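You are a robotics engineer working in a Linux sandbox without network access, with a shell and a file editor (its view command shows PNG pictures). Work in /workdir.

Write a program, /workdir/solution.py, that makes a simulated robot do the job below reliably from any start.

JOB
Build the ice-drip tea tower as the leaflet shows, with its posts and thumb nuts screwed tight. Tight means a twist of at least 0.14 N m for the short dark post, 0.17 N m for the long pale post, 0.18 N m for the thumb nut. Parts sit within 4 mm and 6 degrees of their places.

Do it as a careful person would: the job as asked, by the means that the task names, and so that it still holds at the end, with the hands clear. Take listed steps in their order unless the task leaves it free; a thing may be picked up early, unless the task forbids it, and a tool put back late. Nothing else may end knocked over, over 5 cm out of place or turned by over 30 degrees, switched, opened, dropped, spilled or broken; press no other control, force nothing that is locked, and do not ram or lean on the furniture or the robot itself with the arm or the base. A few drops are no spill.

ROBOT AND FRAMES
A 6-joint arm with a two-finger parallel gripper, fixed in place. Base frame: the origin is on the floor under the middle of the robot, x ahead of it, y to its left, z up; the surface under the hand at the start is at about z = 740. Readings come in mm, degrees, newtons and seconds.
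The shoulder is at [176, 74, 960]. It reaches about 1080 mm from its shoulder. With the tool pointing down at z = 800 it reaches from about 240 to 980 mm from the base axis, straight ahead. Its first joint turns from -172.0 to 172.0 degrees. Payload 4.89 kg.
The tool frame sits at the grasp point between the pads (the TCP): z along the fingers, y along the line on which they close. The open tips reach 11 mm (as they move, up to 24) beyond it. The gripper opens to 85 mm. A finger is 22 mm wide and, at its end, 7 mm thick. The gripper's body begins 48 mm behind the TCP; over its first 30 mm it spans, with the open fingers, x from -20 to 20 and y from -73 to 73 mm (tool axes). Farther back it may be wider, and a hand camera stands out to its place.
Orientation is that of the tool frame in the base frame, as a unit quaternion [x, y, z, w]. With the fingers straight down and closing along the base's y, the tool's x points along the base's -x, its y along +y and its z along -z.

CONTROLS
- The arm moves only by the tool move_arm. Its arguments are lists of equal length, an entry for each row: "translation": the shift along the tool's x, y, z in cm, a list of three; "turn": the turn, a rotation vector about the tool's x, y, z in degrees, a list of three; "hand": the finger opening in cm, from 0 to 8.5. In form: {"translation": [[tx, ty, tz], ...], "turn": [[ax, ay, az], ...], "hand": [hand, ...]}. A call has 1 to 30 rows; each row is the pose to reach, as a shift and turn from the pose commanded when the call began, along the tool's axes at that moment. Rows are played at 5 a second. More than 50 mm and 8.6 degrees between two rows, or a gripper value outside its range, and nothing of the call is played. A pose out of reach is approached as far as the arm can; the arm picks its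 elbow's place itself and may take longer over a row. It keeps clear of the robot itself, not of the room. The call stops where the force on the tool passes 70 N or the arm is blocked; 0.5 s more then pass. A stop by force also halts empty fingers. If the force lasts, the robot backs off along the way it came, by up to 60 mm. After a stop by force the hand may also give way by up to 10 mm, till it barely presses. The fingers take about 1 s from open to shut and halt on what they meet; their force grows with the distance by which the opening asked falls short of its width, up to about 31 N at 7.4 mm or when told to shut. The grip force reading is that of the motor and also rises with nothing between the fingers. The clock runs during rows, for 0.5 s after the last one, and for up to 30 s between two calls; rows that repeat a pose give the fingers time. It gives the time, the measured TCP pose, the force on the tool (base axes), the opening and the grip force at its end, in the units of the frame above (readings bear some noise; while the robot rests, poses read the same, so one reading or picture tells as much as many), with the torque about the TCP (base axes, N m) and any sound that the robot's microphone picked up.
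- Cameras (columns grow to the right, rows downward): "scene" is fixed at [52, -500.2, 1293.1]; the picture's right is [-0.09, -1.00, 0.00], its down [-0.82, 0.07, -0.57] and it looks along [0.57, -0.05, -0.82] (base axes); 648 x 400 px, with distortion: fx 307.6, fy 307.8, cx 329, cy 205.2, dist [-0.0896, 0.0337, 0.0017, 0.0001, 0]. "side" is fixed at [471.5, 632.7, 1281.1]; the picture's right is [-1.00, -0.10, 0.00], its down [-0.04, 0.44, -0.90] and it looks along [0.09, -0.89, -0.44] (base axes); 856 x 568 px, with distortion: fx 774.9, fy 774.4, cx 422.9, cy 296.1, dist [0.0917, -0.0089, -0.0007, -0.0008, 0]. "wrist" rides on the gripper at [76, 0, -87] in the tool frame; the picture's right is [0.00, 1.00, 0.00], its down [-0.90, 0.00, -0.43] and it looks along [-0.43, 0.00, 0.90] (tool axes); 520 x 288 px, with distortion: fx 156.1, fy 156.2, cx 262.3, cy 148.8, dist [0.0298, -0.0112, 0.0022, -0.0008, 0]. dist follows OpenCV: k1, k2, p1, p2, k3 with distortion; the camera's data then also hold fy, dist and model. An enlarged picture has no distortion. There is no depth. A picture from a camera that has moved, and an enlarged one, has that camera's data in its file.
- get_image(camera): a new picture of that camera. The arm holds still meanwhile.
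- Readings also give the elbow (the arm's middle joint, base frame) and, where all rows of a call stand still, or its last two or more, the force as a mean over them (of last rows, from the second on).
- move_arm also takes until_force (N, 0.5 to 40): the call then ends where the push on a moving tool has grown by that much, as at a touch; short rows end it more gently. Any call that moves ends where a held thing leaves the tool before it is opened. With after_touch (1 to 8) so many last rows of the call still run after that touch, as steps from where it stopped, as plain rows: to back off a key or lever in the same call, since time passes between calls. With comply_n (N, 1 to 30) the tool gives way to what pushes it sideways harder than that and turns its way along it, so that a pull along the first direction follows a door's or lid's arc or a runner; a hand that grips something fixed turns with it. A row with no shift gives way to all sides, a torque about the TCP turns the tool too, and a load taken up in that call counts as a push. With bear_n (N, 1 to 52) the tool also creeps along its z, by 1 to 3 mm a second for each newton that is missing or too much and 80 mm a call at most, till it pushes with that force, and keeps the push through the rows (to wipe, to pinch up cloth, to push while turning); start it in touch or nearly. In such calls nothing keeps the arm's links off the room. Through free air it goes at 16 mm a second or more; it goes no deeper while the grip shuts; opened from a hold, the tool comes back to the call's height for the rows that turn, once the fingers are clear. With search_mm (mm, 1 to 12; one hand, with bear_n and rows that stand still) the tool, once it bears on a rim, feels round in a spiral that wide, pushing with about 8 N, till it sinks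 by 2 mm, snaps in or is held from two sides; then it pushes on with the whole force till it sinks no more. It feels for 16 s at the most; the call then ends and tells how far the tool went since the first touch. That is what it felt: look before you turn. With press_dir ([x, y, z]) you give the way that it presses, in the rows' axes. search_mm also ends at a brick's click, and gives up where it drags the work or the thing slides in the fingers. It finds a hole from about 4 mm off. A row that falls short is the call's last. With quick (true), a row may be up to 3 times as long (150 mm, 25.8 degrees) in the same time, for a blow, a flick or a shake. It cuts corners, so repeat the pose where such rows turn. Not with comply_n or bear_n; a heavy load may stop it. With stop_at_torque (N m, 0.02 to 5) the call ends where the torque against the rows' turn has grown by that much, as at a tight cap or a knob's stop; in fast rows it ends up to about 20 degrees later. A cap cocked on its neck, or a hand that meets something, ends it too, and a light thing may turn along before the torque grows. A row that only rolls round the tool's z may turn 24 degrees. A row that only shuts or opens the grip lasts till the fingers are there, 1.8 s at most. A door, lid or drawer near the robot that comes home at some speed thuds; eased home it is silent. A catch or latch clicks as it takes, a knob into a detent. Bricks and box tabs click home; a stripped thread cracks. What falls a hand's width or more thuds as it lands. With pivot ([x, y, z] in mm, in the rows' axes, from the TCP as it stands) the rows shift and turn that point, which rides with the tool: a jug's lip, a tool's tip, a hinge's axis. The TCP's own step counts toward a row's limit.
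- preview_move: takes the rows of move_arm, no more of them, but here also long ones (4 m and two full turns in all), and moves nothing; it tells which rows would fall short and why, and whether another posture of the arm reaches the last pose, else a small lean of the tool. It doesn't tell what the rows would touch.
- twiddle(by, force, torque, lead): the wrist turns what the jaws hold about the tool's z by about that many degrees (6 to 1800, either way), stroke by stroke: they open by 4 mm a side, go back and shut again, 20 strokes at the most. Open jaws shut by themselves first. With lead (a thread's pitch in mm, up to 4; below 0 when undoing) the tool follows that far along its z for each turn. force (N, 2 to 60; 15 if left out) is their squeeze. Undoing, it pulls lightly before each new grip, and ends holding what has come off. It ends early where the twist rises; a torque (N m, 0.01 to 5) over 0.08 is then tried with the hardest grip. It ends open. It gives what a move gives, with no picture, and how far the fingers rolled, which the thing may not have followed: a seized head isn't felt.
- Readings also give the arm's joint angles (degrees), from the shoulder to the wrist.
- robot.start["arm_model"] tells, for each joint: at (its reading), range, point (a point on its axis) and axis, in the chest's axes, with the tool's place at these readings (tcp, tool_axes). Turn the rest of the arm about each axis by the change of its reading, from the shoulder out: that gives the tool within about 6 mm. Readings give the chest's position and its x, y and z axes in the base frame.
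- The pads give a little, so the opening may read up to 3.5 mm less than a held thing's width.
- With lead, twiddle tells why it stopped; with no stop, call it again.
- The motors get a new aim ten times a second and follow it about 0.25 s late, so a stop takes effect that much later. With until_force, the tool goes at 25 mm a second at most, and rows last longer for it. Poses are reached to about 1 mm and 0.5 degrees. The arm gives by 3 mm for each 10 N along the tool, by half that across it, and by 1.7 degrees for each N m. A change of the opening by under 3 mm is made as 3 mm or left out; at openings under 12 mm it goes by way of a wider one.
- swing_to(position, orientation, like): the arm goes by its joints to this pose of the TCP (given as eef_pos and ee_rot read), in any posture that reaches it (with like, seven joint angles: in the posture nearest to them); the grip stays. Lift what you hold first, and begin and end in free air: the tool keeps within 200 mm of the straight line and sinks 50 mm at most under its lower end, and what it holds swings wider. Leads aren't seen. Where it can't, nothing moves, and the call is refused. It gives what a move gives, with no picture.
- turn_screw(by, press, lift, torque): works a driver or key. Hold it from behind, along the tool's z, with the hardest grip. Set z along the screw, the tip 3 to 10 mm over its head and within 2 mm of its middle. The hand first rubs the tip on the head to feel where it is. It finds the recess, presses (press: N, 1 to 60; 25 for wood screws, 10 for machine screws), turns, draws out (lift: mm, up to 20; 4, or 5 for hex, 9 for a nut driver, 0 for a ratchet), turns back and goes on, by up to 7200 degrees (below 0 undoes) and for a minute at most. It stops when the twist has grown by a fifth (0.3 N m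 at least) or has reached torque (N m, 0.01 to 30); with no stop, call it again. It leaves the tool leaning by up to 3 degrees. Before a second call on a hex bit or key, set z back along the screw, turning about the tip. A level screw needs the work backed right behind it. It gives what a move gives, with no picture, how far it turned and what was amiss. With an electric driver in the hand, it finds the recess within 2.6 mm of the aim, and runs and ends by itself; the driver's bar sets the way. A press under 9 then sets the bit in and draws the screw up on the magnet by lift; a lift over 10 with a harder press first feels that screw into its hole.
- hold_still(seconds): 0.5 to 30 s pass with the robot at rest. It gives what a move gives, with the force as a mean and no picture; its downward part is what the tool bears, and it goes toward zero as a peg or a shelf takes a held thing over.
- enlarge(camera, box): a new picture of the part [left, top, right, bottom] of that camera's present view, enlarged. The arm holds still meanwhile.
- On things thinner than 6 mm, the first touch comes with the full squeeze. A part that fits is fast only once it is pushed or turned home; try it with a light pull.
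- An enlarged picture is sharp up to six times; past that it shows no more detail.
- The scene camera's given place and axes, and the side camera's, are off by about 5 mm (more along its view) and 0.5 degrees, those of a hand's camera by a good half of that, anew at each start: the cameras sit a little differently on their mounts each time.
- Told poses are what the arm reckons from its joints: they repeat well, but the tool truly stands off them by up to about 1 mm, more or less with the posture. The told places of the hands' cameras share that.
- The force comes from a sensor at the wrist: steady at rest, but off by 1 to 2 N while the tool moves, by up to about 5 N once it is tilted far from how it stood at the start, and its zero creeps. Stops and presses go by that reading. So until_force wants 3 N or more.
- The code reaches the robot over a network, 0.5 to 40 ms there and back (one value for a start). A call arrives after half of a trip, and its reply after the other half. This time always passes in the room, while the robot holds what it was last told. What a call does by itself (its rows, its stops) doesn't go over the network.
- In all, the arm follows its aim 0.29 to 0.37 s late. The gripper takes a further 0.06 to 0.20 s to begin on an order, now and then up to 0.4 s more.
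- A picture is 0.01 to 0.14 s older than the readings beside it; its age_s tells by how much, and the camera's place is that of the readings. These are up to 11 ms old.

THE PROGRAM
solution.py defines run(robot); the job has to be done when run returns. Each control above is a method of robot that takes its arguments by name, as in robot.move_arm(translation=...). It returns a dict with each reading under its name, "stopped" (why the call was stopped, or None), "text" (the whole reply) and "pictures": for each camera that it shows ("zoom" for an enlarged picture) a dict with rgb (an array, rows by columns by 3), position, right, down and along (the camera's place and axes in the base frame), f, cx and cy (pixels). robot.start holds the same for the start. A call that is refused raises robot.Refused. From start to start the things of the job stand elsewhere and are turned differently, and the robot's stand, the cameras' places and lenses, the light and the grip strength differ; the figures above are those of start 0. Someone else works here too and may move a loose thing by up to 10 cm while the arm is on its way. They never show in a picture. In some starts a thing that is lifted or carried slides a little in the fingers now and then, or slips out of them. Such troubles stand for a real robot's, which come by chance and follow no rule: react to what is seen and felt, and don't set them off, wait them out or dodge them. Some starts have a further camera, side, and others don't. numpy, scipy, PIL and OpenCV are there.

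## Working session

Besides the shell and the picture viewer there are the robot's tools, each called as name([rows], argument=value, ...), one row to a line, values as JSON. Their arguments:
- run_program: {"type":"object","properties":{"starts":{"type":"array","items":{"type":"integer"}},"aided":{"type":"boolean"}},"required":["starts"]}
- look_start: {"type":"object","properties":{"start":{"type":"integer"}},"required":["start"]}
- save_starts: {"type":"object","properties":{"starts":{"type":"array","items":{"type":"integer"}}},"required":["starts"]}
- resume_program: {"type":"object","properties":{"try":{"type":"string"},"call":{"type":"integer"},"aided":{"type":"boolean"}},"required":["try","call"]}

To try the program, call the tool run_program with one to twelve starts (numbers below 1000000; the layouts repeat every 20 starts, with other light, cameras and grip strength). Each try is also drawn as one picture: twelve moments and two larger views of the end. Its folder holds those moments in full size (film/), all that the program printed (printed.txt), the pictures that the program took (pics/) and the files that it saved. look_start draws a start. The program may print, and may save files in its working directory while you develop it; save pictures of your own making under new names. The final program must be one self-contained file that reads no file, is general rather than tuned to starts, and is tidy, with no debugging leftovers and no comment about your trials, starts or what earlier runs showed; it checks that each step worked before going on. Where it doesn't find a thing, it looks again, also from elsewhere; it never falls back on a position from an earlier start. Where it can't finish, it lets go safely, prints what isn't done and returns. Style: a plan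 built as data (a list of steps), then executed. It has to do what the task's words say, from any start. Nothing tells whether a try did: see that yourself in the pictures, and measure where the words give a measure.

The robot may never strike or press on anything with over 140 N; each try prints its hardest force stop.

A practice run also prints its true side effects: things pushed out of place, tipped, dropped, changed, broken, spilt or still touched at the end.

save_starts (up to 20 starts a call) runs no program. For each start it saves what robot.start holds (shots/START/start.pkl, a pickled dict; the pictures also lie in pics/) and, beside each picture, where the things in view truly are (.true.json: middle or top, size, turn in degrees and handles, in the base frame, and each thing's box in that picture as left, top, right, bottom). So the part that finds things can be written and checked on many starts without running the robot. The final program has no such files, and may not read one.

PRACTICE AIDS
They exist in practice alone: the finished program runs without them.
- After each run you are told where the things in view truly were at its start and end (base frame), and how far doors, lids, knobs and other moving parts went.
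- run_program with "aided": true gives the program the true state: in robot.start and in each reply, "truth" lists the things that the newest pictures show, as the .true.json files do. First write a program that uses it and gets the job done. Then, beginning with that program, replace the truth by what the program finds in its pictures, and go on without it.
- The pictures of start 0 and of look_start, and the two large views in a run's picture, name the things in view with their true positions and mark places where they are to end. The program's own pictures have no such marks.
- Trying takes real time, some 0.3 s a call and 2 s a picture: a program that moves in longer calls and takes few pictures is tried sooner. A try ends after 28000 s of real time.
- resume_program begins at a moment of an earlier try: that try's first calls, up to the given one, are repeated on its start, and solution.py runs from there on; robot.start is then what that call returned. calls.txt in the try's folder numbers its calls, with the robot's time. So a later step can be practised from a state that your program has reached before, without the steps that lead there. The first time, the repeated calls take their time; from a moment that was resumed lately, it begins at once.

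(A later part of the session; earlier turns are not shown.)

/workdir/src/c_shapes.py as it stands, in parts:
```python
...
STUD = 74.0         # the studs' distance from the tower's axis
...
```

View /workdir/runs/011_start0/film.png

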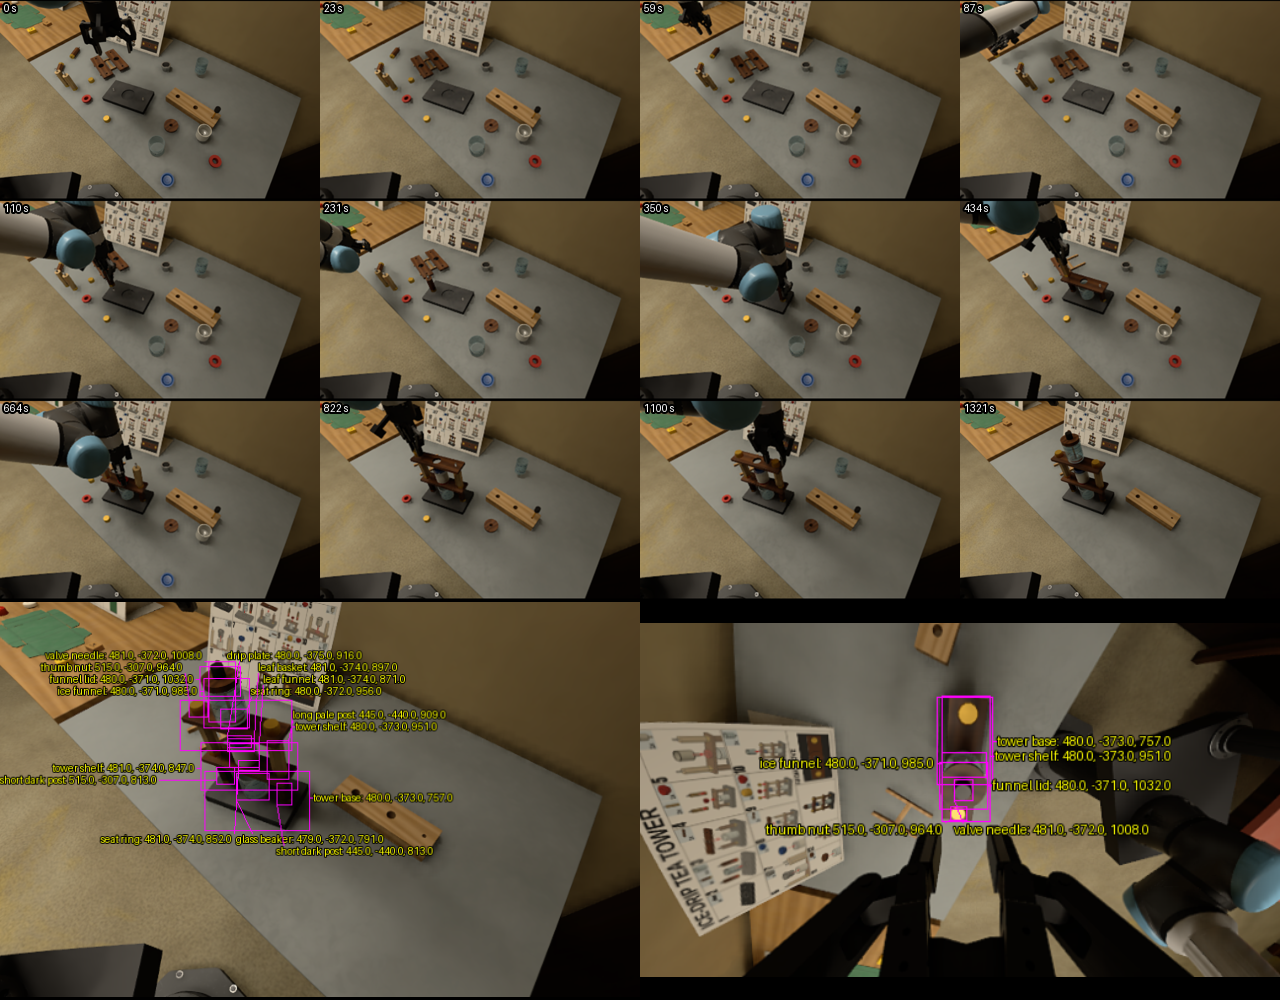

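```bash
cd /workdir; cp solution.py v/sol_011.py; cat > lg.sh <<'EOF'
#!/bin/bash
# lg.sh RUN : condensed insertion log
awk '/> put/{p=0;print} /> insert/{p=1} p' runs/$1/log.txt | grep -vE '> insert|> screw|< put' | sed -E -e 's/^\[ *([0-9]+)\.[0-9] (c[0-9]+) p[0-9]+\] +/\1 \2 /' -e "s/\{'by.*eef_pos://" -e 's/mean force.*opening: [0-9.]+ \| //' -e "s/\{'until_force': 4\} stopped in row [0-9]+://" -e 's/  +/ /g' -e 's/the twist at the wrist rose to the torque asked for/TIGHT/' | cut -c1-190
EOF
chmod +x lg.sh; ./lg.sh 011_start0
```

```text
47 c39 > put first dark post
110 c75 track view33 fit-hold [0.11 0.02 0.24] 0.0 change [ 0.27 -0. 0.07] 0.1 support 0.71 TRUE d[-0.5 0.5 0.5] tilt1 own tilt0.2
110 c75 tower (view33) base moved [-0.06 0.2 ] -0.03 TRUE d[ 0.3 -0.4 0.5] tilt0
113 c77 . move 20 hand 16.0 TOUCH [ 513. -306.7 837.3] F [ 1.1 2.8 -1.3] op 24.8 25.7 
113 c78 track view34 fit-hold [-0.36 0.09 0.03] -0.4 change [-0.2 -0. -0.14] -0.4 support 0.69 TRUE d[0.1 0.5 0.7] tilt0 own tilt0.3
113 c78 < insert 3.57 
115 c79 . move 1 hand 37.0 [ 513. -307.4 837.4] F [0.3 0.3 0.2] op 36.8 0.0 
115 c80 member (view35) dark post moved [-0.05 0.11 0.13] on base [75.2 0.88 27.7 ] tilt0.0 TRUE d[0. 0.2 0.6] tilt0
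183 c83 . twiddle [512.5, -305.6, 836.2] | fingers rolled: 880.0 | strokes: 6
217 c84 . twiddle [512.2, -305.4, 836.3] | fingers rolled: 182.0 | strokes: 4 | stopped: TIGHT
227 c90 tower (view36,view37) base moved [-0.38 0.43] 0.38 TRUE d[-0.3 0.2 0.5] tilt0
227 c90 member (view36,view37) dark post moved [1.73 1.45 0.56] on base [77.27 -0.02 24.56] tilt1.9 TRUE d[ 0.1 -0.6 -0.3] tilt0
227 c90 > put second dark post
264 c117 track view47 fit-hold [-0.43 0.46 0.38] 0.0 change [-0.29 -0. 0.15] 0.3 support 0.69 TRUE d[-0. 1. 0.2] tilt1 own tilt0.5
264 c117 tower (view47) base moved [-0.31 -0.07] 0.04 TRUE d[-0. 0.3 0.5] tilt0
268 c119 . move 20 hand 16.0 TOUCH [ 445.5 -439.8 837.3] F [-0.4 -3.8 -2.5] op 24.8 25.9 
268 c120 track view48 fit-hold [-0.1 0.06 0.23] 0.2 change [0.04 0. 0.01] 0.4 support 0.72 TRUE d[0. 0.5 0.5] tilt0 own tilt0.2
268 c120 < insert 3.74 
269 c121 . move 1 hand 37.0 [ 445.5 -439.9 837.3] F [-0.4 0. 0.3] op 36.8 0.1 
269 c122 member (view49) dark post moved [ 0.14 -0.12 -0.1 ] on base [-74.83 -0.42 27.63] tilt0.0 TRUE d[-0.1 0.4 0.6] tilt0
349 c125 . twiddle [445.4, -440.4, 835.5] | fingers rolled: 1053.0 | strokes: 8 | stopped: TIGHT
359 c131 tower (view50,view51) base moved [-0.02 0.43] -0.29 TRUE d[-0. -0.2 0.5] tilt0
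359 c131 member (view50,view51) dark post moved [-0.14 -1.98 -0.74] on base [-76.66 -1.18 23.26] tilt1.9 TRUE d[1.4 0.5 1. ] tilt0
359 c131 > put beaker
373 c142 track view56 fit-hold [ 0.61 0.1 -0.52] -1.1 change [-0.09 -0. 0.25] -0.2 support 0.64 TRUE d[-0.1 1.6 0.3] tilt0 own tilt0.3
373 c142 tower (view56) base moved [-0.13 0.35] 0.06 TRUE d[ 0.1 -0.5 0.5] tilt0
377 c144 . move 18 hand 47.0 TOUCH [ 478.8 -373. 820.4] F [ 0.4 -1. -2.4] op 56.1 26.4 
377 c145 track view57 fit-hold [ 0.49 0.24 -1.16] -1.6 change [-0.23 -0. -0.4 ] -0.7 support 0.63 TRUE d[ 0.2 1.2 -0.1] tilt0 own tilt0.6
377 c145 < insert -1.85 
378 c146 . move 1 hand 68.0 [ 478.9 -373.1 820.5] F [ 0.4 -0.2 0.3] op 68.5 0.1 
387 c152 tower (view58,view59) base moved [ 0.13 -0.38] -0.0 TRUE d[-0. -0.1 0.5] tilt0
387 c152 member (view58,view59) beaker moved [1.57 0.65 0.94] on base [ 0.27 -1.54 19.09] tilt2.2 TRUE d[-0.5 0.5 -1.1] tilt0
387 c152 > put lower shelf
403 c165 track view64 fit-hold [ 0.19 -0.09 0.21] 0.1 change [0.16 0. 0. ] 0.1 support 0.77 TRUE d[ 0.6 0. -0.1] tilt0 own tilt0.3
403 c165 tower (view64) base moved [0. 0.] 0.0 TRUE d[-0. -0.1 0.5] tilt0
408 c167 . move 20 hand 45.0 TOUCH [ 479.2 -373.9 865.4] F [0.3 0. 0.3] op 54.0 30.1 
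408 c168 track view65 fit-hold [-0.03 0.14 0.52] -0.2 change [-0.07 0. 0.32] -0.1 support 0.75 TRUE d[0.7 0.6 0.1] tilt0 own tilt0.3
408 c168 < insert -0.11 
409 c169 . move 1 hand 66.0 [ 479.2 -373.9 865.4] F [0.3 0. 0.4] op 65.9 0.0 
417 c175 tower (view66,view67) base moved [0.19 0.08] 0.03 TRUE d[-0.2 -0.2 0.5] tilt0
417 c175 member (view66,view67) shelf moved [ 0.12 0.04 -0.19] on base [ -0.43 -0.59 101.7 ] tilt0.6 TRUE d[0.4 0.5 0.3] tilt0
417 c175 > put first pale post
431 c187 track view72 fit-hold [ 0.67 -0.32 -0.38] -0.1 change [ 1.21 -0. -0.53] -0.2 support 0.63 own tilt0.7
431 c187 tower (view72) base moved [-0.19 -0.05] 0.06 TRUE d[-0. -0.2 0.5] tilt0
434 c189 . move 20 hand 16.0 TOUCH [ 513.2 -307.7 947.4] F [-0.4 -0.1 0.8] op 24.8 24.5 
439 c190 . move 3 hand 16.0 {'bear_n': 5, 'search_mm': 3} stopped in row 3: it sank and bears again, or is held from two sides [0.0, 2.0, -6.3] [ 513.2 -305.6 941.2] F [-0.6 -0.5 -0.1] op 24
439 c191 track view73 fit-hold [-1.04 0.23 0.52] -0.1 change [-0.5 -0. 0.36] -0.2 support 0.75 own tilt0.2
439 c191 < insert 3.97 
440 c192 . move 1 hand 37.0 [ 513.2 -305.5 941.2] F [-0.1 -0.2 0. ] op 36.8 0.1 
440 c193 member (view74) pale post moved [ 0.54 0.17 -0.14] on base [ 75.69 -0.2 115.83] tilt0.0 
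519 c196 . twiddle [512.2, -305.1, 939.2] | fingers rolled: 1079.0 | strokes: 8 | stopped: TIGHT
530 c202 tower (view75,view76) base moved [0.15 1.06] 0.04 TRUE d[-0.2 -0.2 0.5] tilt0
530 c202 member (view75,view76) pale post moved [-0.82 -0.25 0.09] on base [ 75.1 0.43 112.09] tilt0.4 
530 c202 > put second pale post
544 c213 track view81 fit-hold [0.27 0.18 0.27] 0.1 change [0.49 0. 0.26] 0.1 support 0.68 TRUE d[ 0.5 -0. 0.7] tilt0 own tilt0.2
544 c213 tower (view81) base moved [0.03 0. ] 0.03 TRUE d[-0.2 -0.2 0.5] tilt0
548 c215 . move 20 hand 16.0 TOUCH [ 445.3 -439.4 941.9] F [-1.4 -0.5 0.1] op 24.8 24.6 
548 c216 track view82 fit-hold [-0.45 0.22 0.34] 0.0 change [-0.23 0. 0.33] -0.0 support 0.72 TRUE d[0.7 0.4 0.6] tilt0 own tilt0.1
548 c216 < insert 3.61 
549 c217 . move 1 hand 37.0 [ 445.2 -438.3 942. ] F [-0.5 -0.5 -0.1] op 37.2 0.0 
549 c218 member (view83) pale post moved [-0.1 0.01 0.17] on base [-75.58 0.2 115.78] tilt0.0 TRUE d[-0.2 0.3 0.5] tilt0
629 c221 . twiddle [444.9, -439.2, 941.5] | fingers rolled: 1079.0 | strokes: 8 | stopped: TIGHT
639 c227 tower (view84,view85) base moved [-0.11 -0.13] -0.18 TRUE d[-0.1 -0.1 0.5] tilt0
639 c227 member (view84,view85) pale post moved [-0.53 1.62 2.11] on base [-74.37 1.4 114.11] tilt0.3 TRUE d[ 0.6 -1. -1.9] tilt0
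639 c227 > put lower ring
659 c240 track view90 fit-hold [ 0.28 0.14 -0.27] 0.4 change [ 0.28 0. -0.06] 0.3 support 0.76 TRUE d[0.5 0.4 0.5] tilt1 own tilt0.2
659 c240 tower (view90) base moved [ 0.16 -0.19] -0.01 TRUE d[-0.2 0.1 0.5] tilt0
663 c242 . move 20 hand 33.0 TOUCH [ 479.9 -372.9 876.9] F [-0.1 -0.4 0.1] op 40.7 30.3 
663 c243 track view91 fit-hold [-0.32 0.24 -0.49] -0.2 change [-0.32 -0. -0.27] -0.4 support 0.84 TRUE d[-0.2 0.4 -0.2] tilt0 own tilt0.6
663 c243 < insert 0.23 
665 c244 . move 1 hand 54.0 [ 480. -372.9 876.9] F [ 0.1 -0.2 0.2] op 54.0 0.0 
673 c250 tower (view92,view93) base moved [-0.12 0.27] -0.14 TRUE d[-0.1 -0.2 0.5] tilt0
673 c250 member (view92,view93) ring moved [0.09 0.04 0.5 ] on base [ -0.69 -1.55 103.73] tilt0.5 TRUE d[-0.1 0.1 -0.7] tilt0
673 c250 > put leaf funnel
689 c262 track view98 fit-hold [ 0.42 -0.02 -0.13] -0.5 change [ 0.48 0. -0.07] 0.1 support 0.81 TRUE d[0.1 0.2 0.4] tilt0 own tilt0.3
689 c262 tower (view98) base moved [ 0.05 -0.01] 0.06 TRUE d[-0.2 -0.1 0.5] tilt0
694 c264 . move 20 hand 39.0 {'until_force': 4} [ 480.3 -373.7 908.5] F [ 0.2 -0.4 -0.6] op 47.7 25.2 
696 c265 . move 11 hand 39.0 TOUCH [ 480.3 -373.8 908.4] F [ 0.3 -0.5 0.3] op 47.7 25.1 
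696 c266 track view99 fit-hold [-0.45 0.06 0.11] -0.5 change [-0.4 -0. 0.18] 0.2 support 0.81 TRUE d[ 0.5 1. -0.1] tilt0 own tilt0.3
696 c266 < insert 0.09 
697 c267 . move 1 hand 60.0 [ 480.3 -373.7 908.4] F [ 0.1 -0.6 0.1] op 60.1 0.0 
705 c273 tower (view100,view101) base moved [-0.09 0.22] -0.0 TRUE d[-0.1 -0.4 0.5] tilt0
705 c273 member (view100,view101) leaf funnel moved [-0.36 0.45 0.71] on base [-1.13 -1.79 95.8 ] tilt0.1 TRUE d[ 0.8 0.4 -0.8] tilt0
705 c273 > put basket
720 c285 track view106 fit-hold [-0.21 0.26 -0.24] -0.4 change [ 0.19 -0. -0.55] -0.8 support 0.64 TRUE d[ 0.6 0.4 -0.4] tilt0 own tilt0.5
720 c285 tower (view106) base moved [ 0.29 -0.12] 0.03 TRUE d[-0.4 -0.3 0.5] tilt0
725 c287 . move 20 hand 39.6 TOUCH [ 480.3 -372.5 929. ] F [ 0. -0.4 0.6] op 48.3 30.1 
725 c288 track view107 fit-hold [-0.4 0.39 0.28] -0.5 change [ 0.01 0. -0.03] -0.9 support 0.72 TRUE d[ 0.7 0.2 -0.8] tilt0 own tilt0.9
725 c288 < insert 0.80 
727 c289 . move 1 hand 60.6 [ 480.3 -372.5 929. ] F [ 0.1 -0.3 0.1] op 60.5 0.0 
735 c295 tower (view108,view109) base moved [-0.31 -0.01] 0.04 TRUE d[-0.1 -0.2 0.5] tilt0
735 c295 member (view108,view109) basket moved [0.4 0.47 0.33] on base [ -0.52 -1.71 140.12] tilt0.2 TRUE d[ 0.6 0.1 -1.1] tilt0
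735 c295 > put drip plate
751 c307 track view114 fit-hold [ 0.22 0.2 -0.02] 0.4 change [0.06 0. 0.26] 0.3 support 0.74 TRUE d[0.2 0.2 0.1] tilt0 own tilt0.3
751 c307 tower (view114) base moved [0.21 0.02] 0.12 TRUE d[-0.3 -0.3 0.5] tilt0
756 c309 . move 20 hand 35.0 TOUCH [ 481.2 -373.5 938.4] F [ 0.3 -0.4 0.7] op 44.1 29.7 
756 c310 track view115 fit-hold [ 0. -0.05 0. ] -0.1 change [-0.16 0. 0.28] -0.3 support 0.82 TRUE d[-0.3 0.7 0.1] tilt0 own tilt0.4
756 c310 < insert -0.14 
757 c311 . move 1 hand 56.0 [ 481.2 -373.5 938.4] F [ 0.2 -0.4 0. ] op 56.5 0.0 
766 c317 tower (view116,view117) base moved [-0.25 -0.17] -0.15 TRUE d[-0. -0.1 0.5] tilt0
766 c317 member (view116,view117) plate moved [-1.74 -0.11 0.93] on base [ -1.79 -1.2 168.79] tilt0.5 TRUE d[ 0.7 0. -0.8] tilt0
766 c317 > put upper shelf
781 c329 track view122 fit-hold [-0.67 0.06 0.8 ] 0.7 change [-0.75 0. 0.89] 0.9 support 0.82 TRUE d[1. 0.5 1.1] tilt0 own tilt1.1
781 c329 tower (view122) base moved [0. 0.] 0.0 TRUE d[-0. -0.1 0.5] tilt0
787 c331 . move 20 hand 45.0 TOUCH [ 475.9 -379.1 970. ] F [-0.1 -0.7 1.3] op 54.0 30.6 
787 c332 track view123 fit-hold [ 0.31 -0.23 -0.37] 0.0 change [ 0.23 0. -0.29] 0.3 support 0.83 TRUE d[0.5 1. 0.4] tilt0 own tilt0.7
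787 c332 < insert -0.35 
788 c333 . move 1 hand 66.0 [ 475.9 -378.9 970.3] F [ 0.2 -0.8 0.2] op 65.9 0.0 
797 c339 tower (view124,view125) base moved [-0.25 0.06] -0.02 TRUE d[ 0.2 -0.1 0.5] tilt0
797 c339 member (view124,view125) shelf moved [-0.27 0.36 0.32] on base [ 0.39 -0.09 205.96] tilt0.5 TRUE d[0.9 0.6 0. ] tilt0
797 c339 > put first nut
809 c350 track view130 fit-hold [-0.24 0.29 0.59] 0.5 change [ 0.39 -0. -0.25] 0.4 support 0.84 TRUE d[-0.1 0.9 0.2] tilt0 own tilt0.5
809 c350 tower (view130) base moved [ 0.43 -0.14] -0.01 TRUE d[-0.2 -0. 0.5] tilt0
813 c352 . move 20 hand 19.0 TOUCH [ 513.1 -305.7 990.9] F [ 0. -0.1 0.1] op 28.3 26.5 
817 c353 . move 3 hand 19.0 {'bear_n': 5, 'search_mm': 3} stopped in row 3: it sank and bears again, or is held from two sides [-0.2, 0.3, 0.0] [ 512.9 -305.5 990.9] F [ 0.2 -1.8 0.9] op 28.
822 c354 . move 3 hand 19.0 {'bear_n': 5, 'search_mm': 3} stopped in row 3: it sank and bears again, or is held from two sides [0.4, -0.2, 0.0] [ 513.4 -305.8 990.9] F [-3.4 0.7 0.4] op 28.3
822 c355 track view131 fit-hold [-0.55 0.32 0.97] 0.5 change [0.08 0. 0.13] 0.3 support 0.85 TRUE d[-0.2 0.5 -0.2] tilt0 own tilt0.4
822 c355 < insert 7.72 
823 c356 . move 1 hand 40.0 [ 514.3 -306.9 990.7] F [ 0. -0.8 0.2] op 39.7 0.2 
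823 c357 member (view132) nut moved [ 0.23 -0.37 -0.48] on base [ 74.53 -0.64 223.24] tilt0.0 TRUE d[-0.4 0.8 0.3] tilt0
895 c360 . twiddle [513.0, -305.5, 987.3] | fingers rolled: 1210.0 | strokes: 7
959 c361 . twiddle [513.0, -305.3, 984.2] | fingers rolled: 920.0 | strokes: 6
981 c362 . twiddle [512.9, -305.3, 984.0] | fingers rolled: 39.0 | strokes: 2 | stopped: TIGHT
992 c368 tower (view133,view134) base moved [-0.47 0.33] 0.06 TRUE d[ 0.3 -0.3 0.5] tilt0
992 c368 member (view133,view134) nut moved [-0.16 0.08 0.66] on base [ 74.52 -0.46 216.66] tilt0.4 TRUE d[ 0.4 0.4 -1.2] tilt0
992 c368 > put second nut
1005 c379 track view139 fit-hold [-0.38 0.08 0.85] 0.5 change [-0.01 0. 0.27] 0.4 support 0.85 own tilt0.5
1005 c379 tower (view139) base moved [ 0.77 -0.16] 0.03 TRUE d[-0.5 -0.2 0.5] tilt0
1008 c381 . move 20 hand 19.0 TOUCH [ 446.5 -438.2 993. ] F [ 0.6 -0.5 0.4] op 28.3 27.2 
1016 c382 . move 3 hand 19.0 {'bear_n': 5, 'search_mm': 3} stopped in row 3: it sank and bears again, or is held from two sides [-1.4, -1.2, -2.5] [ 445. -439.3 990.6] F [-1. 0.8 1.5] op 28.
1025 c383 . move 3 hand 19.0 {'bear_n': 5, 'search_mm': 3} stopped in row 3: it sank and bears again, or is held from two sides [-0.4, -0.6, 0.0] [ 444.5 -439.8 990.6] F [-0.1 -2.5 0.1] op 2
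1025 c384 track view140 fit-hold [-0.69 0.43 0.5 ] -0.2 change [-0.32 -0. -0.07] -0.3 support 0.88 own tilt0.2
1025 c384 < insert 7.40 
1027 c385 . move 1 hand 40.0 [ 444.6 -439.9 990.4] F [ 0.7 -0.6 -0.2] op 39.9 0.0 
1027 c386 member (view141) nut moved [ 0.51 -0.17 -0.27] on base [-76.88 -0.39 223.13] tilt0.0 
1100 c389 . twiddle [444.5, -440.1, 987.9] | fingers rolled: 1210.0 | strokes: 7
1163 c390 . twiddle [444.6, -439.9, 984.8] | fingers rolled: 920.0 | strokes: 6
1186 c391 . twiddle [444.1, -439.7, 984.9] | fingers rolled: 39.0 | strokes: 2 | stopped: TIGHT
1196 c397 tower (view142,view143) base moved [-0.03 -1.26] -0.92 TRUE d[0.5 0.1 0.5] tilt0
1196 c397 member (view142,view143) nut moved [0.3 1.75 0.57] on base [-75.2 0.15 216.57] tilt0.4 
1196 c397 > put upper ring
1209 c408 track view148 fit-hold [ 0.56 0.22 -0.78] 0.4 change [ 0.32 0. -0.42] 0.3 support 0.86 TRUE d[0.5 0.5 0.3] tilt0 own tilt0.2
1209 c408 tower (view148) base moved [0.67 0.02] 0.15 TRUE d[-0.1 0.1 0.5] tilt0
1213 c410 . move 20 hand 33.0 TOUCH [ 480.7 -373.3 980. ] F [ 0.4 -1.4 0.2] op 41.6 24.6 
1213 c411 track view149 fit-hold [0.14 0.36 0.02] 0.0 change [-0.09 -0. 0.38] -0.1 support 0.81 TRUE d[-0.5 0.9 0.2] tilt0 own tilt0.4
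1213 c411 < insert -0.16 
1215 c412 . move 1 hand 54.0 [ 480.7 -373.3 980. ] F [ 0. -1.4 0.2] op 54.4 0.1 
1224 c418 tower (view150,view151) base moved [-0.49 -0.02] -0.1 TRUE d[0.3 0.1 0.5] tilt0
1224 c418 member (view150,view151) ring moved [-0. 0.3 0.55] on base [ 0.6 -0.14 207.4 ] tilt0.2 TRUE d[-0. 0.6 -0.4] tilt0
1224 c418 > put ice funnel
1239 c429 track view156 fit-hold [-0.2 0.08 0.22] -0.4 change [-0.26 -0. 0.31] -0.2 support 0.73 TRUE d[-0. 1.1 0.3] tilt0 own tilt0.0
1239 c429 tower (view156) base moved [-0.08 0.31] 0.06 TRUE d[ 0.4 -0.2 0.5] tilt0
1244 c431 . move 20 hand 47.0 {'until_force': 4} [ 475.4 -367.1 1025.4] F [ 0.3 -0.7 1.6] op 56.1 30.5 
1246 c432 . move 9 hand 47.0 TOUCH [ 475.4 -367. 1025.4] F [ 0.4 -1.1 -2. ] op 56.1 31.2 
1246 c433 track view157 fit-hold [ 0.35 -0.05 -0.32] -0.2 change [ 0.29 -0. -0.24] -0.0 support 0.74 TRUE d[ 0.1 0.8 -0. ] tilt0 own tilt0.1
1246 c433 < insert 0.02 
1247 c434 . move 1 hand 68.0 [ 475.4 -367. 1025.5] F [ 0.4 -1. 0.3] op 68.5 0.1 
1256 c440 tower (view158,view159) base moved [-0.15 -0.23] -0.05 TRUE d[ 0.6 -0. 0.5] tilt0
1256 c440 member (view158,view159) ice funnel moved [-0.49 -0.21 0.55] on base [ -0.39 0.04 199.57] tilt0.7 TRUE d[ 0.6 0.8 -0.6] tilt0
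1256 c440 > put lid
1272 c452 track view164 fit-hold [ 1.06 0.29 -0.39] 0.5 change [0.05 0. 0.26] 0.0 support 0.79 TRUE d[-0.2 1.1 0.6] tilt0 own tilt0.2
1272 c452 tower (view164) base moved [ 0.5 -0.16] 0.05 TRUE d[0.1 0.1 0.5] tilt0
1276 c454 . move 20 hand 47.0 TOUCH [ 479.7 -372. 1052.7] F [-0.2 -1.4 0.7] op 55.6 30.8 
1276 c455 track view165 fit-hold [ 0.92 0.34 -0.53] 0.4 change [-0.09 -0. 0.12] -0.0 support 0.82 TRUE d[-0.1 1.6 -0.2] tilt0 own tilt0.2
1276 c455 < insert 0.72 
1277 c456 . move 1 hand 68.0 [ 479.7 -372. 1052.7] F [ 0.2 -0.9 0.3] op 68.9 0.0 
1286 c462 tower (view166,view167) base moved [-0.4 0.16] -0.02 TRUE d[ 0.5 -0. 0.5] tilt0
1286 c462 member (view166,view167) lid moved [0. 0.81 0.72] on base [ 1.27 0.45 284.44] tilt0.4 TRUE d[ 0.2 0.6 -0.9] tilt0
1286 c462 > put needle
1300 c473 track view172 fit-hold [-2.27 0.49 2.61] -0.9 change [-1.48 0. 1.88] -0.5 support 0.62 TRUE d[-1. 3.3 1.9] tilt2 own tilt0.7
1300 c473 tower (view172) base moved [ 0.25 -0.13] 0.01 TRUE d[0.2 0.1 0.5] tilt0
1306 c475 . move 20 hand 11.0 {'until_force': 4} [ 480.1 -371.3 1102.8] F [ 0.5 -1.5 0.3] op 19.9 24.9 
1310 c476 . move 20 hand 11.0 TOUCH [ 480.1 -371.7 1067. ] F [-0.1 -1.6 0.6] op 19.9 24.1 
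1310 c477 track view173 fit-hold [0.56 0.12 0.01] -2.2 change [ 1.37 0. -0.7 ] -1.8 support 0.26 TRUE d[-0.2 2.3 0.9] tilt1 own tilt2.1
1310 c477 < insert 0.34 
1311 c478 . move 1 hand 32.0 [ 480.1 -371.7 1067. ] F [ 0. -1.4 0.4] op 31.5 0.1 
1321 c484 tower (view174,view175) base moved [0.05 0.07] -0.04 TRUE d[0.2 0. 0.5] tilt0
1321 c484 member (view174,view175) needle moved [-1.16 0.31 -1.85] on base [ -0.63 -1.79 214.48] tilt1.4 TRUE d[0.2 1.3 2.8] tilt0
```

```bash
cd /workdir
./lg.sh 011_start26 | grep -vE "op [0-9.]+ 0\.[0-9] $|< insert" | cut -c1-170 | head -120; python3 - <<'EOF'
import os,glob
fs=sorted(glob.glob('/workdir/runs/011_start0/views/*.pkl'));t=[os.path.getmtime(f) for f in fs]
print([round(b-a) for a,b in zip(t,t[1:])])
EOF
```

```text
42 c36 > put first dark post
85 c62 track view27 fit-hold [0.39 0.05 0.01] 0.0 change [ 0.28 -0. 0.11] 0.1 support 0.70 TRUE d[-0.1 0.5 0.5] tilt0 own tilt0.3
85 c62 tower (view27) base moved [ 0.25 -0.25] 0.01 TRUE d[ 0.3 -0.5 0.5] tilt0
89 c64 . move 20 hand 16.0 TOUCH [ 556.4 -407.8 837.7] F [-1.1 0.9 -1.1] op 24.8 44.0 
89 c65 track view28 fit-hold [ 0.11 -0.04 -0.21] -0.4 change [-0. 0. -0.11] -0.3 support 0.73 TRUE d[ 0.5 -0.2 0.4] tilt0 own tilt0.2
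90 c67 member (view29) dark post moved [-0.12 0.12 0.13] on base [75. -0.01 27.93] tilt0.0 TRUE d[-0.4 -0.4 0.3] tilt0
158 c70 . twiddle [556.6, -407.8, 836.9] | fingers rolled: 880.0 | strokes: 6
193 c71 . twiddle [557.1, -407.2, 837.4] | fingers rolled: 205.0 | strokes: 4 | stopped: TIGHT
202 c77 tower (view30,view31) base moved [-4.14 -2.22] -4.57 TRUE d[ 0.4 -0.3 0.5] tilt0
202 c77 member (view30,view31) dark post moved [-0.25 0.26 -1.64] on base [75.34 0.1 22.36] tilt0.2 TRUE d[ 0.7 -1.5 1.9] tilt0
202 c77 > put second dark post
241 c104 track view41 fit-hold [-0.34 -0.15 0.11] 0.0 change [-0.08 0. 0.15] -0.0 support 0.73 TRUE d[0.3 0.3 0.3] tilt0 own tilt0.4
241 c104 tower (view41) base moved [-0.28 -0.27] 0.01 TRUE d[ 0.7 -0. 0.5] tilt0
244 c106 . move 20 hand 16.0 TOUCH [ 624.6 -540.4 842.3] F [-0.1 -1. -1. ] op 24.8 44.3 
261 c107 . move 3 hand 16.0 {'bear_n': 5, 'search_mm': 3} [-0.5, -3.0, -0.1] [ 624.8 -543.6 837.8] F [ 3.5 -3.6 -1.5] op 24.8 43.7 
261 c108 track view42 fit-hold [-0.12 0.13 -0.09] -1.1 change [ 0.13 0. -0.05] -1.2 support 0.75 TRUE d[ 0.2 -0.6 0.5] tilt0 own tilt0.3
263 c110 member (view43) dark post moved [ 0.09 -0.1 0.19] on base [-77.27 1.42 27.89] tilt0.0 TRUE d[-0.1 -0.5 0.4] tilt0
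333 c113 . twiddle [624.9, -543.6, 837.2] | fingers rolled: 880.0 | strokes: 6
367 c114 . twiddle [624.5, -544.1, 836.7] | fingers rolled: 182.0 | strokes: 4 | stopped: TIGHT
377 c120 tower (view44,view45) base moved [ 0.62 -1.44] -1.41 TRUE d[ 0.1 -0.6 0.5] tilt0
377 c120 member (view44,view45) dark post moved [ 1.36 0.99 -0.6 ] on base [-76.96 -0.23 23.4 ] tilt1.1 TRUE d[-0.5 0.6 0.9] tilt0
377 c120 > put beaker
392 c132 track view50 fit-hold [ 0.35 -0.27 -0.94] -1.3 change [ 0.09 -0. -0.51] -0.6 support 0.67 TRUE d[-0.1 0.1 -0.5] tilt0 own tilt0.7
392 c132 tower (view50) base moved [-0.52 -0.31] 0.08 TRUE d[ 0.6 -0.3 0.5] tilt0
396 c134 . move 18 hand 47.0 TOUCH [ 591.9 -476.2 820.3] F [ 0.1 0.6 -2. ] op 55.6 37.4 
396 c135 track view51 fit-hold [ 0.22 -0.19 -0.27] -0.7 change [-0.04 0. 0.16] 0.0 support 0.65 TRUE d[-0.5 0.7 -0.5] tilt0 own tilt0.3
407 c142 tower (view52,view53) base moved [0.36 0.39] -0.1 TRUE d[ 0.3 -0.6 0.5] tilt0
407 c142 member (view52,view53) beaker moved [-0.63 -0.22 0.14] on base [-0.07 0.62 18.69] tilt0.6 TRUE d[-0.2 -0.6 -0.7] tilt0
407 c142 > put lower shelf
419 c153 track view58 fit-hold [ 0.57 -0.33 -0.27] 0.0 change [ 0.44 0. -0.44] 0.3 support 0.81 TRUE d[-0.3 -1. -0.4] tilt1 own tilt0.6
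419 c153 tower (view58) base moved [0. 0.] 0.0 TRUE d[ 0.3 -0.6 0.5] tilt0
425 c155 . move 20 hand 45.0 TOUCH [ 591.7 -475.3 863.6] F [0.3 0.5 1. ] op 54.0 43.4 
425 c156 track view59 fit-hold [-0.12 0.31 0.07] -0.1 change [-0.25 0. -0.1 ] 0.1 support 0.75 TRUE d[ 0.4 0.1 -0.3] tilt0 own tilt0.4
434 c163 tower (view60,view61) base moved [ 0.22 -0.03] 0.05 TRUE d[ 0. -0.6 0.5] tilt0
434 c163 member (view60,view61) shelf moved [-0.1 -0.03 0.34] on base [ 0.29 0.09 102.68] tilt1.5 TRUE d[ 0.1 0.1 -0.7] tilt0
434 c163 > put first pale post
448 c175 track view66 fit-hold [ 1.08 0.35 -0.51] -0.3 change [0.49 0. 0.28] 0.1 support 0.70 own tilt0.1
448 c175 tower (view66) base moved [-0.39 0.13] -0.03 TRUE d[ 0.4 -0.7 0.5] tilt0
452 c177 . move 20 hand 16.0 TOUCH [ 561. -410.3 941.6] F [-0.4 0.6 0.2] op 24.8 44.5 
452 c178 track view67 fit-hold [-0.15 -0.07 -0.38] 0.2 change [-0.73 0. 0.42] 0.6 support 0.77 own tilt0.6
453 c180 member (view68) pale post moved [0.07 0.04 0.75] on base [ 74.01 0.17 115.97] tilt0.0 
521 c183 . twiddle [560.0, -408.7, 941.4] | fingers rolled: 880.0 | strokes: 6
556 c184 . twiddle [559.6, -408.6, 941.4] | fingers rolled: 205.0 | strokes: 4 | stopped: TIGHT
565 c190 tower (view69,view70) base moved [0.41 0.06] 0.02 TRUE d[ 0. -0.8 0.5] tilt0
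565 c190 member (view69,view70) pale post moved [-0.5 0.45 0.5 ] on base [ 74.63 0.43 112.5 ] tilt0.1 
565 c190 > put second pale post
579 c202 track view75 fit-hold [ 0.17 -0.18 -0.12] 0.1 change [ 0.07 0. -0.08] 0.1 support 0.76 TRUE d[-0.1 -0.3 -0.1] tilt0 own tilt0.2
579 c202 tower (view75) base moved [-0.02 -0.01] -0.01 TRUE d[ 0.1 -0.8 0.5] tilt0
582 c204 . move 20 hand 16.0 TOUCH [ 624.8 -542.3 947.3] F [0.4 0.6 0.2] op 24.8 36.1 
585 c205 . move 3 hand 16.0 {'bear_n': 5, 'search_mm': 3} stopped in row 3: it sank and bears again, or is held from two sides [1.0, -1.5, -6.2] [ 625.9 -543.8 941. ] F [
585 c206 track view76 fit-hold [ 0.35 -0.17 -0.15] 0.6 change [ 0.25 -0. -0.11] 0.5 support 0.78 TRUE d[ 0.5 -0.5 0.4] tilt0 own tilt0.1
587 c208 member (view77) pale post moved [-0.18 0.07 0.03] on base [-75.9 -0.55 115.92] tilt0.0 TRUE d[ 0.8 -0.6 0.3] tilt0
655 c211 . twiddle [626.2, -543.7, 939.3] | fingers rolled: 880.0 | strokes: 6
689 c212 . twiddle [625.8, -544.0, 939.2] | fingers rolled: 205.0 | strokes: 4 | stopped: TIGHT
698 c218 tower (view78,view79) base moved [ 0.7 -0.05] 0.4 TRUE d[ 0.4 -0.7 0.5] tilt0
698 c218 member (view78,view79) pale post moved [-0.73 -0.16 0.01] on base [-75.73 0.19 112.01] tilt0.1 TRUE d[ 0.5 -0.6 0.2] tilt0
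698 c218 > put lower ring
715 c229 track view84 fit-hold [-0.2 -0.01 -0.37] -0.1 change [-0.54 0. 0.04] -0.1 support 0.86 TRUE d[-0.8 -0.1 0.1] tilt0 own tilt0.1
715 c229 tower (view84) base moved [-0.03 -0.18] 0.03 TRUE d[ 0.4 -0.6 0.5] tilt0
720 c231 . move 20 hand 33.0 TOUCH [ 591.7 -475.2 875.9] F [0.2 0.1 0. ] op 42.0 44.2 
720 c232 track view85 fit-hold [ 0.61 0.04 -0.75] -0.0 change [ 0.27 0. -0.33] -0.1 support 0.87 TRUE d[ 0.4 0.4 -0.3] tilt0 own tilt0.0
732 c239 tower (view86,view87) base moved [0.06 0.2 ] -0.1 TRUE d[ 0.3 -0.8 0.5] tilt0
732 c239 member (view86,view87) ring moved [-0.17 0.13 -0.7 ] on base [ 0.2 0.06 102.59] tilt0.2 TRUE d[0.4 0.1 0.4] tilt0
732 c239 > put leaf funnel
745 c250 track view92 fit-hold [-0.41 0.02 0.14] -0.6 change [-0.2 -0. 0.15] 0.1 support 0.79 TRUE d[ 0.1 -0.2 0.5] tilt0 own tilt0.3
745 c250 tower (view92) base moved [-0.23 -0.18] 0.0 TRUE d[ 0.6 -0.6 0.5] tilt0
751 c252 . move 20 hand 39.0 TOUCH [ 592.7 -475. 907.2] F [-0.1 0. 0.1] op 47.5 44.0 
751 c253 track view93 fit-hold [-0.02 -0.05 -0.37] -0.7 change [ 0.19 0. -0.36] -0.1 support 0.80 TRUE d[ 0.2 0.3 -0.4] tilt1 own tilt0.2
762 c260 tower (view94,view95) base moved [0.18 0.28] 0.01 TRUE d[ 0.4 -0.9 0.5] tilt0
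762 c260 member (view94,view95) leaf funnel moved [-0.23 0.03 0.07] on base [ 0.09 -0.01 95.48] tilt0.1 TRUE d[ 0.4 -0. -0.5] tilt0
762 c260 > put basket
789 c281 track view104 fit-hold [ 0.04 -0.13 -0.22] 0.7 change [-0.13 0. 0.17] 0.6 support 0.68 TRUE d[ 0.5 -0.5 0.7] tilt0 own tilt0.6
789 c281 tower (view104) base moved [-0.16 -0. ] 0.02 TRUE d[ 0.5 -0.9 0.5] tilt0
795 c283 . move 20 hand 39.6 TOUCH [ 592.7 -475.5 929.9] F [ 0.4 -0.2 0.2] op 48.8 35.6 
795 c284 track view105 fit-hold [-0.18 0.18 -0.12] 0.5 change [-0.35 0. 0.27] 0.3 support 0.77 TRUE d[ 0.2 -0.4 0.4] tilt0 own tilt0.4
806 c291 tower (view106,view107) base moved [ 0.17 -0. ] -0.05 TRUE d[ 0.4 -0.9 0.5] tilt0
806 c291 member (view106,view107) basket moved [-0.36 0.01 0.3 ] on base [ -0.32 0.25 138.86] tilt0.5 TRUE d[ 0.3 -0.5 0.1] tilt0
806 c291 > put drip plate
823 c304 track view112 fit-hold [ 0.26 0.08 -0.32] 0.0 change [-0.01 0. 0.04] 0.0 support 0.79 TRUE d[-0.1 -0.6 0.4] tilt0 own tilt0.1
823 c304 tower (view112) base moved [-0.21 0.3 ] 0.03 TRUE d[ 0.6 -1.2 0.5] tilt0
828 c306 . move 20 hand 35.0 TOUCH [ 591.8 -474.8 938.7] F [ 0.3 -0.3 0. ] op 43.6 43.2 
828 c307 track view113 fit-hold [-0.03 0.05 -0.11] -0.1 change [-0.29 0. 0.26] -0.1 support 0.82 TRUE d[-0.4 0.5 0.1] tilt0 own tilt0.0
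838 c314 tower (view114,view115) base moved [ 0.23 -0.3 ] 0.08 TRUE d[ 0.3 -0.8 0.5] tilt0
838 c314 member (view114,view115) plate moved [ 1.21 -0.02 -1.95] on base [ -1.12 -0.8 165.95] tilt0.5 TRUE d[-3.9 -0.2 2.1] tilt0
838 c314 > put upper shelf
851 c325 track view120 fit-hold [ 0.77 -0.07 0.26] -0.1 change [0.6 0. 0.23] 0.3 support 0.79 TRUE d[ 0.5 -0.4 0. ] tilt0 own tilt0.1
851 c325 tower (view120) base moved [0. 0.] 0.0 TRUE d[ 0.3 -0.8 0.5] tilt0
856 c327 . move 20 hand 45.0 TOUCH [ 592.8 -475.6 968.1] F [ 0.6 -0.3 0.2] op 54.0 36.6 
856 c328 track view121 fit-hold [-0.06 -0.07 0.19] -0.3 change [-0.24 0. 0.16] 0.1 support 0.78 TRUE d[ 0.2 -0.5 -0.1] tilt0 own tilt0.2
866 c335 tower (view122,view123) base moved [0.14 0.07] -0.07 TRUE d[ 0.2 -0.9 0.5] tilt0
866 c335 member (view122,view123) shelf moved [-0.01 -0. -0.09] on base [ -0.31 0.04 206.02] tilt1.3 TRUE d[ 0. -0.7 -0. ] tilt0
866 c335 > put first nut
880 c347 track view128 fit-hold [-0.42 -0.09 0.47] 0.2 change [ 0.14 -0. -0.26] -0.0 support 0.80 TRUE d[-0.2 -0.4 -0.7] tilt0 own tilt0.3
880 c347 tower (view128) base moved [-0.31 -0.22] -0.0 TRUE d[ 0.5 -0.7 0.5] tilt0
883 c349 . move 20 hand 19.0 TOUCH [ 560.3 -409.4 989.8] F [-0.2 0.1 -0.8] op 28.8 40.3 
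888 c350 . move 3 hand 19.0 {'bear_n': 5, 'search_mm': 3} stopped in row 3: it sank and bears again, or is held from two sides [0.4, 0.0, 0.0] [ 560.6 -409.4 989.7] F [-0
892 c351 . move 3 hand 19.0 {'bear_n': 5, 'search_mm': 3} stopped in row 3: it sank and bears again, or is held from two sides [0.1, 0.0, 0.0] [ 560.7 -409.3 989.7] F [-0
892 c352 track view129 fit-hold [-0.8 0.28 1.03] 0.0 change [-0.25 -0. 0.3 ] -0.2 support 0.83 TRUE d[0.1 0.5 0. ] tilt0 own tilt0.2
894 c354 member (view130) nut moved [ 0.5 -0.34 -0.65] on base [ 73.83 -0.28 222.81] tilt0.0 TRUE d[-0.4 0.8 0.7] tilt0
967 c357 . twiddle [560.5, -408.8, 986.0] | fingers rolled: 1210.0 | strokes: 7
1032 c358 . twiddle [560.5, -409.2, 983.7] | fingers rolled: 920.0 | strokes: 6
1055 c359 . twiddle [559.7, -408.7, 984.7] | fingers rolled: 39.0 | strokes: 2 | stopped: TIGHT
1065 c365 tower (view131,view132) base moved [0.1 0.7] 0.08 TRUE d[ 0.4 -1.4 0.5] tilt0
1065 c365 member (view131,view132) nut moved [-0.32 -0.02 0.09] on base [ 73.95 0.02 216.09] tilt0.5 TRUE d[-0.1 0.1 -0.6] tilt0
1065 c365 > put second nut
1080 c376 track view137 fit-hold [-0. -0.22 0.09] 0.5 change [ 0.24 0. -0.41] 0.3 support 0.78 own tilt0.5
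1080 c376 tower (view137) base moved [-0.2 -0.1] -0.01 TRUE d[ 0.6 -1.3 0.5] tilt0
1082 c378 . move 20 hand 19.0 TOUCH [ 624.9 -541.7 992.7] F [ 0.1 -0.3 0.5] op 28.3 39.8 
1088 c379 . move 3 hand 19.0 {'bear_n': 5, 'search_mm': 3} stopped in row 3: it sank and bears again, or is held from two sides [0.7, -2.3, -2.5] [ 625.6 -544.1 990.1] F 
1096 c380 . move 3 hand 19.0 {'bear_n': 5, 'search_mm': 3} [-5.7, -8.0, 0.0] [ 620. -552.1 990.1] F [ 3.1 -6.9 4. ] op 28.3 39.7 
1096 c381 track view138 fit-hold [-0.2 -0.08 1.05] 1.1 change [ 0.03 -0. 0.55] 0.9 support 0.81 own tilt0.2
1098 c383 member (view139) nut moved [-0.02 -0.18 -0.23] on base [-81.52 9.33 223.34] tilt0.0 
1166 c386 . twiddle [619.4, -552.1, 987.4] | fingers rolled: 880.0 | strokes: 6
1230 c387 . twiddle [620.2, -552.6, 984.5] | fingers rolled: 900.0 | strokes: 6
1275 c388 . twiddle [619.6, -552.6, 983.0] | fingers rolled: 385.0 | strokes: 5 | stopped: TIGHT
1284 c394 tower (view140,view141) base moved [0.36 0.42] -0.35 TRUE d[ -5.7 -10.7 0.5] tilt0
1284 c394 member (view140,view141) nut moved [ 0.06 -0.06 0.29] on base [-81.6 9.3 216.29] tilt0.3 
1284 c394 > put upper ring
1298 c405 track view146 fit-hold [ 0.07 -0.24 -0.72] 0.1 change [-0.17 -0. -0.27] 0.0 support 0.85 TRUE d[-0.1 -0.5 -0.6] tilt0 own tilt0.1
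1298 c405 tower (view146) base moved [-0.23 -0.08] -0.04 TRUE d[ -5.5 -10.6 0.5] tilt0
[1, 2, 1, 1, 2, 1, 1, 1, 3, 2, 1, 2, 2, 2, 6, 2, 3, 2, 16, 1, 2, 3, 4, 2, 2, 2, 9, 8, 1, 2, 2, 5, 4, 1, 76, 4, 4, 1, 2, 2, 5, 8, 1, 2, 2, 6, 5, 2, 59, 4, 3, 1, 2, 2, 5, 4, 3, 4, 3, 1, 1, 3, 7, 5, 4, 4, 2, 1, 3, 2, 5, 15, 3, 125, 6, 3, 2, 4, 2, 8, 7, 2, 119, 5, 9, 2, 2, 4, 9, 9, 4, 8, 5, 2, 3, 2, 8, 11, 6, 4, 5, 2, 2, 4, 6, 8, 5, 4, 5, 2, 2, 3, 6, 8, 5, 4, 3, 2, 2, 2, 9, 9, 5, 4, 4, 2, 2, 2, 5, 38, 2, 298, 4, 4, 2, 2, 2, 5, 64, 3, 344, 5, 4, 3, 2, 2, 6, 11, 6, 5, 7, 2, 3, 3, 11, 27, 9, 9, 8, 2, 3, 5, 10, 13, 8, 7, 7, 2, 3, 2, 9, 39, 9, 6]
```

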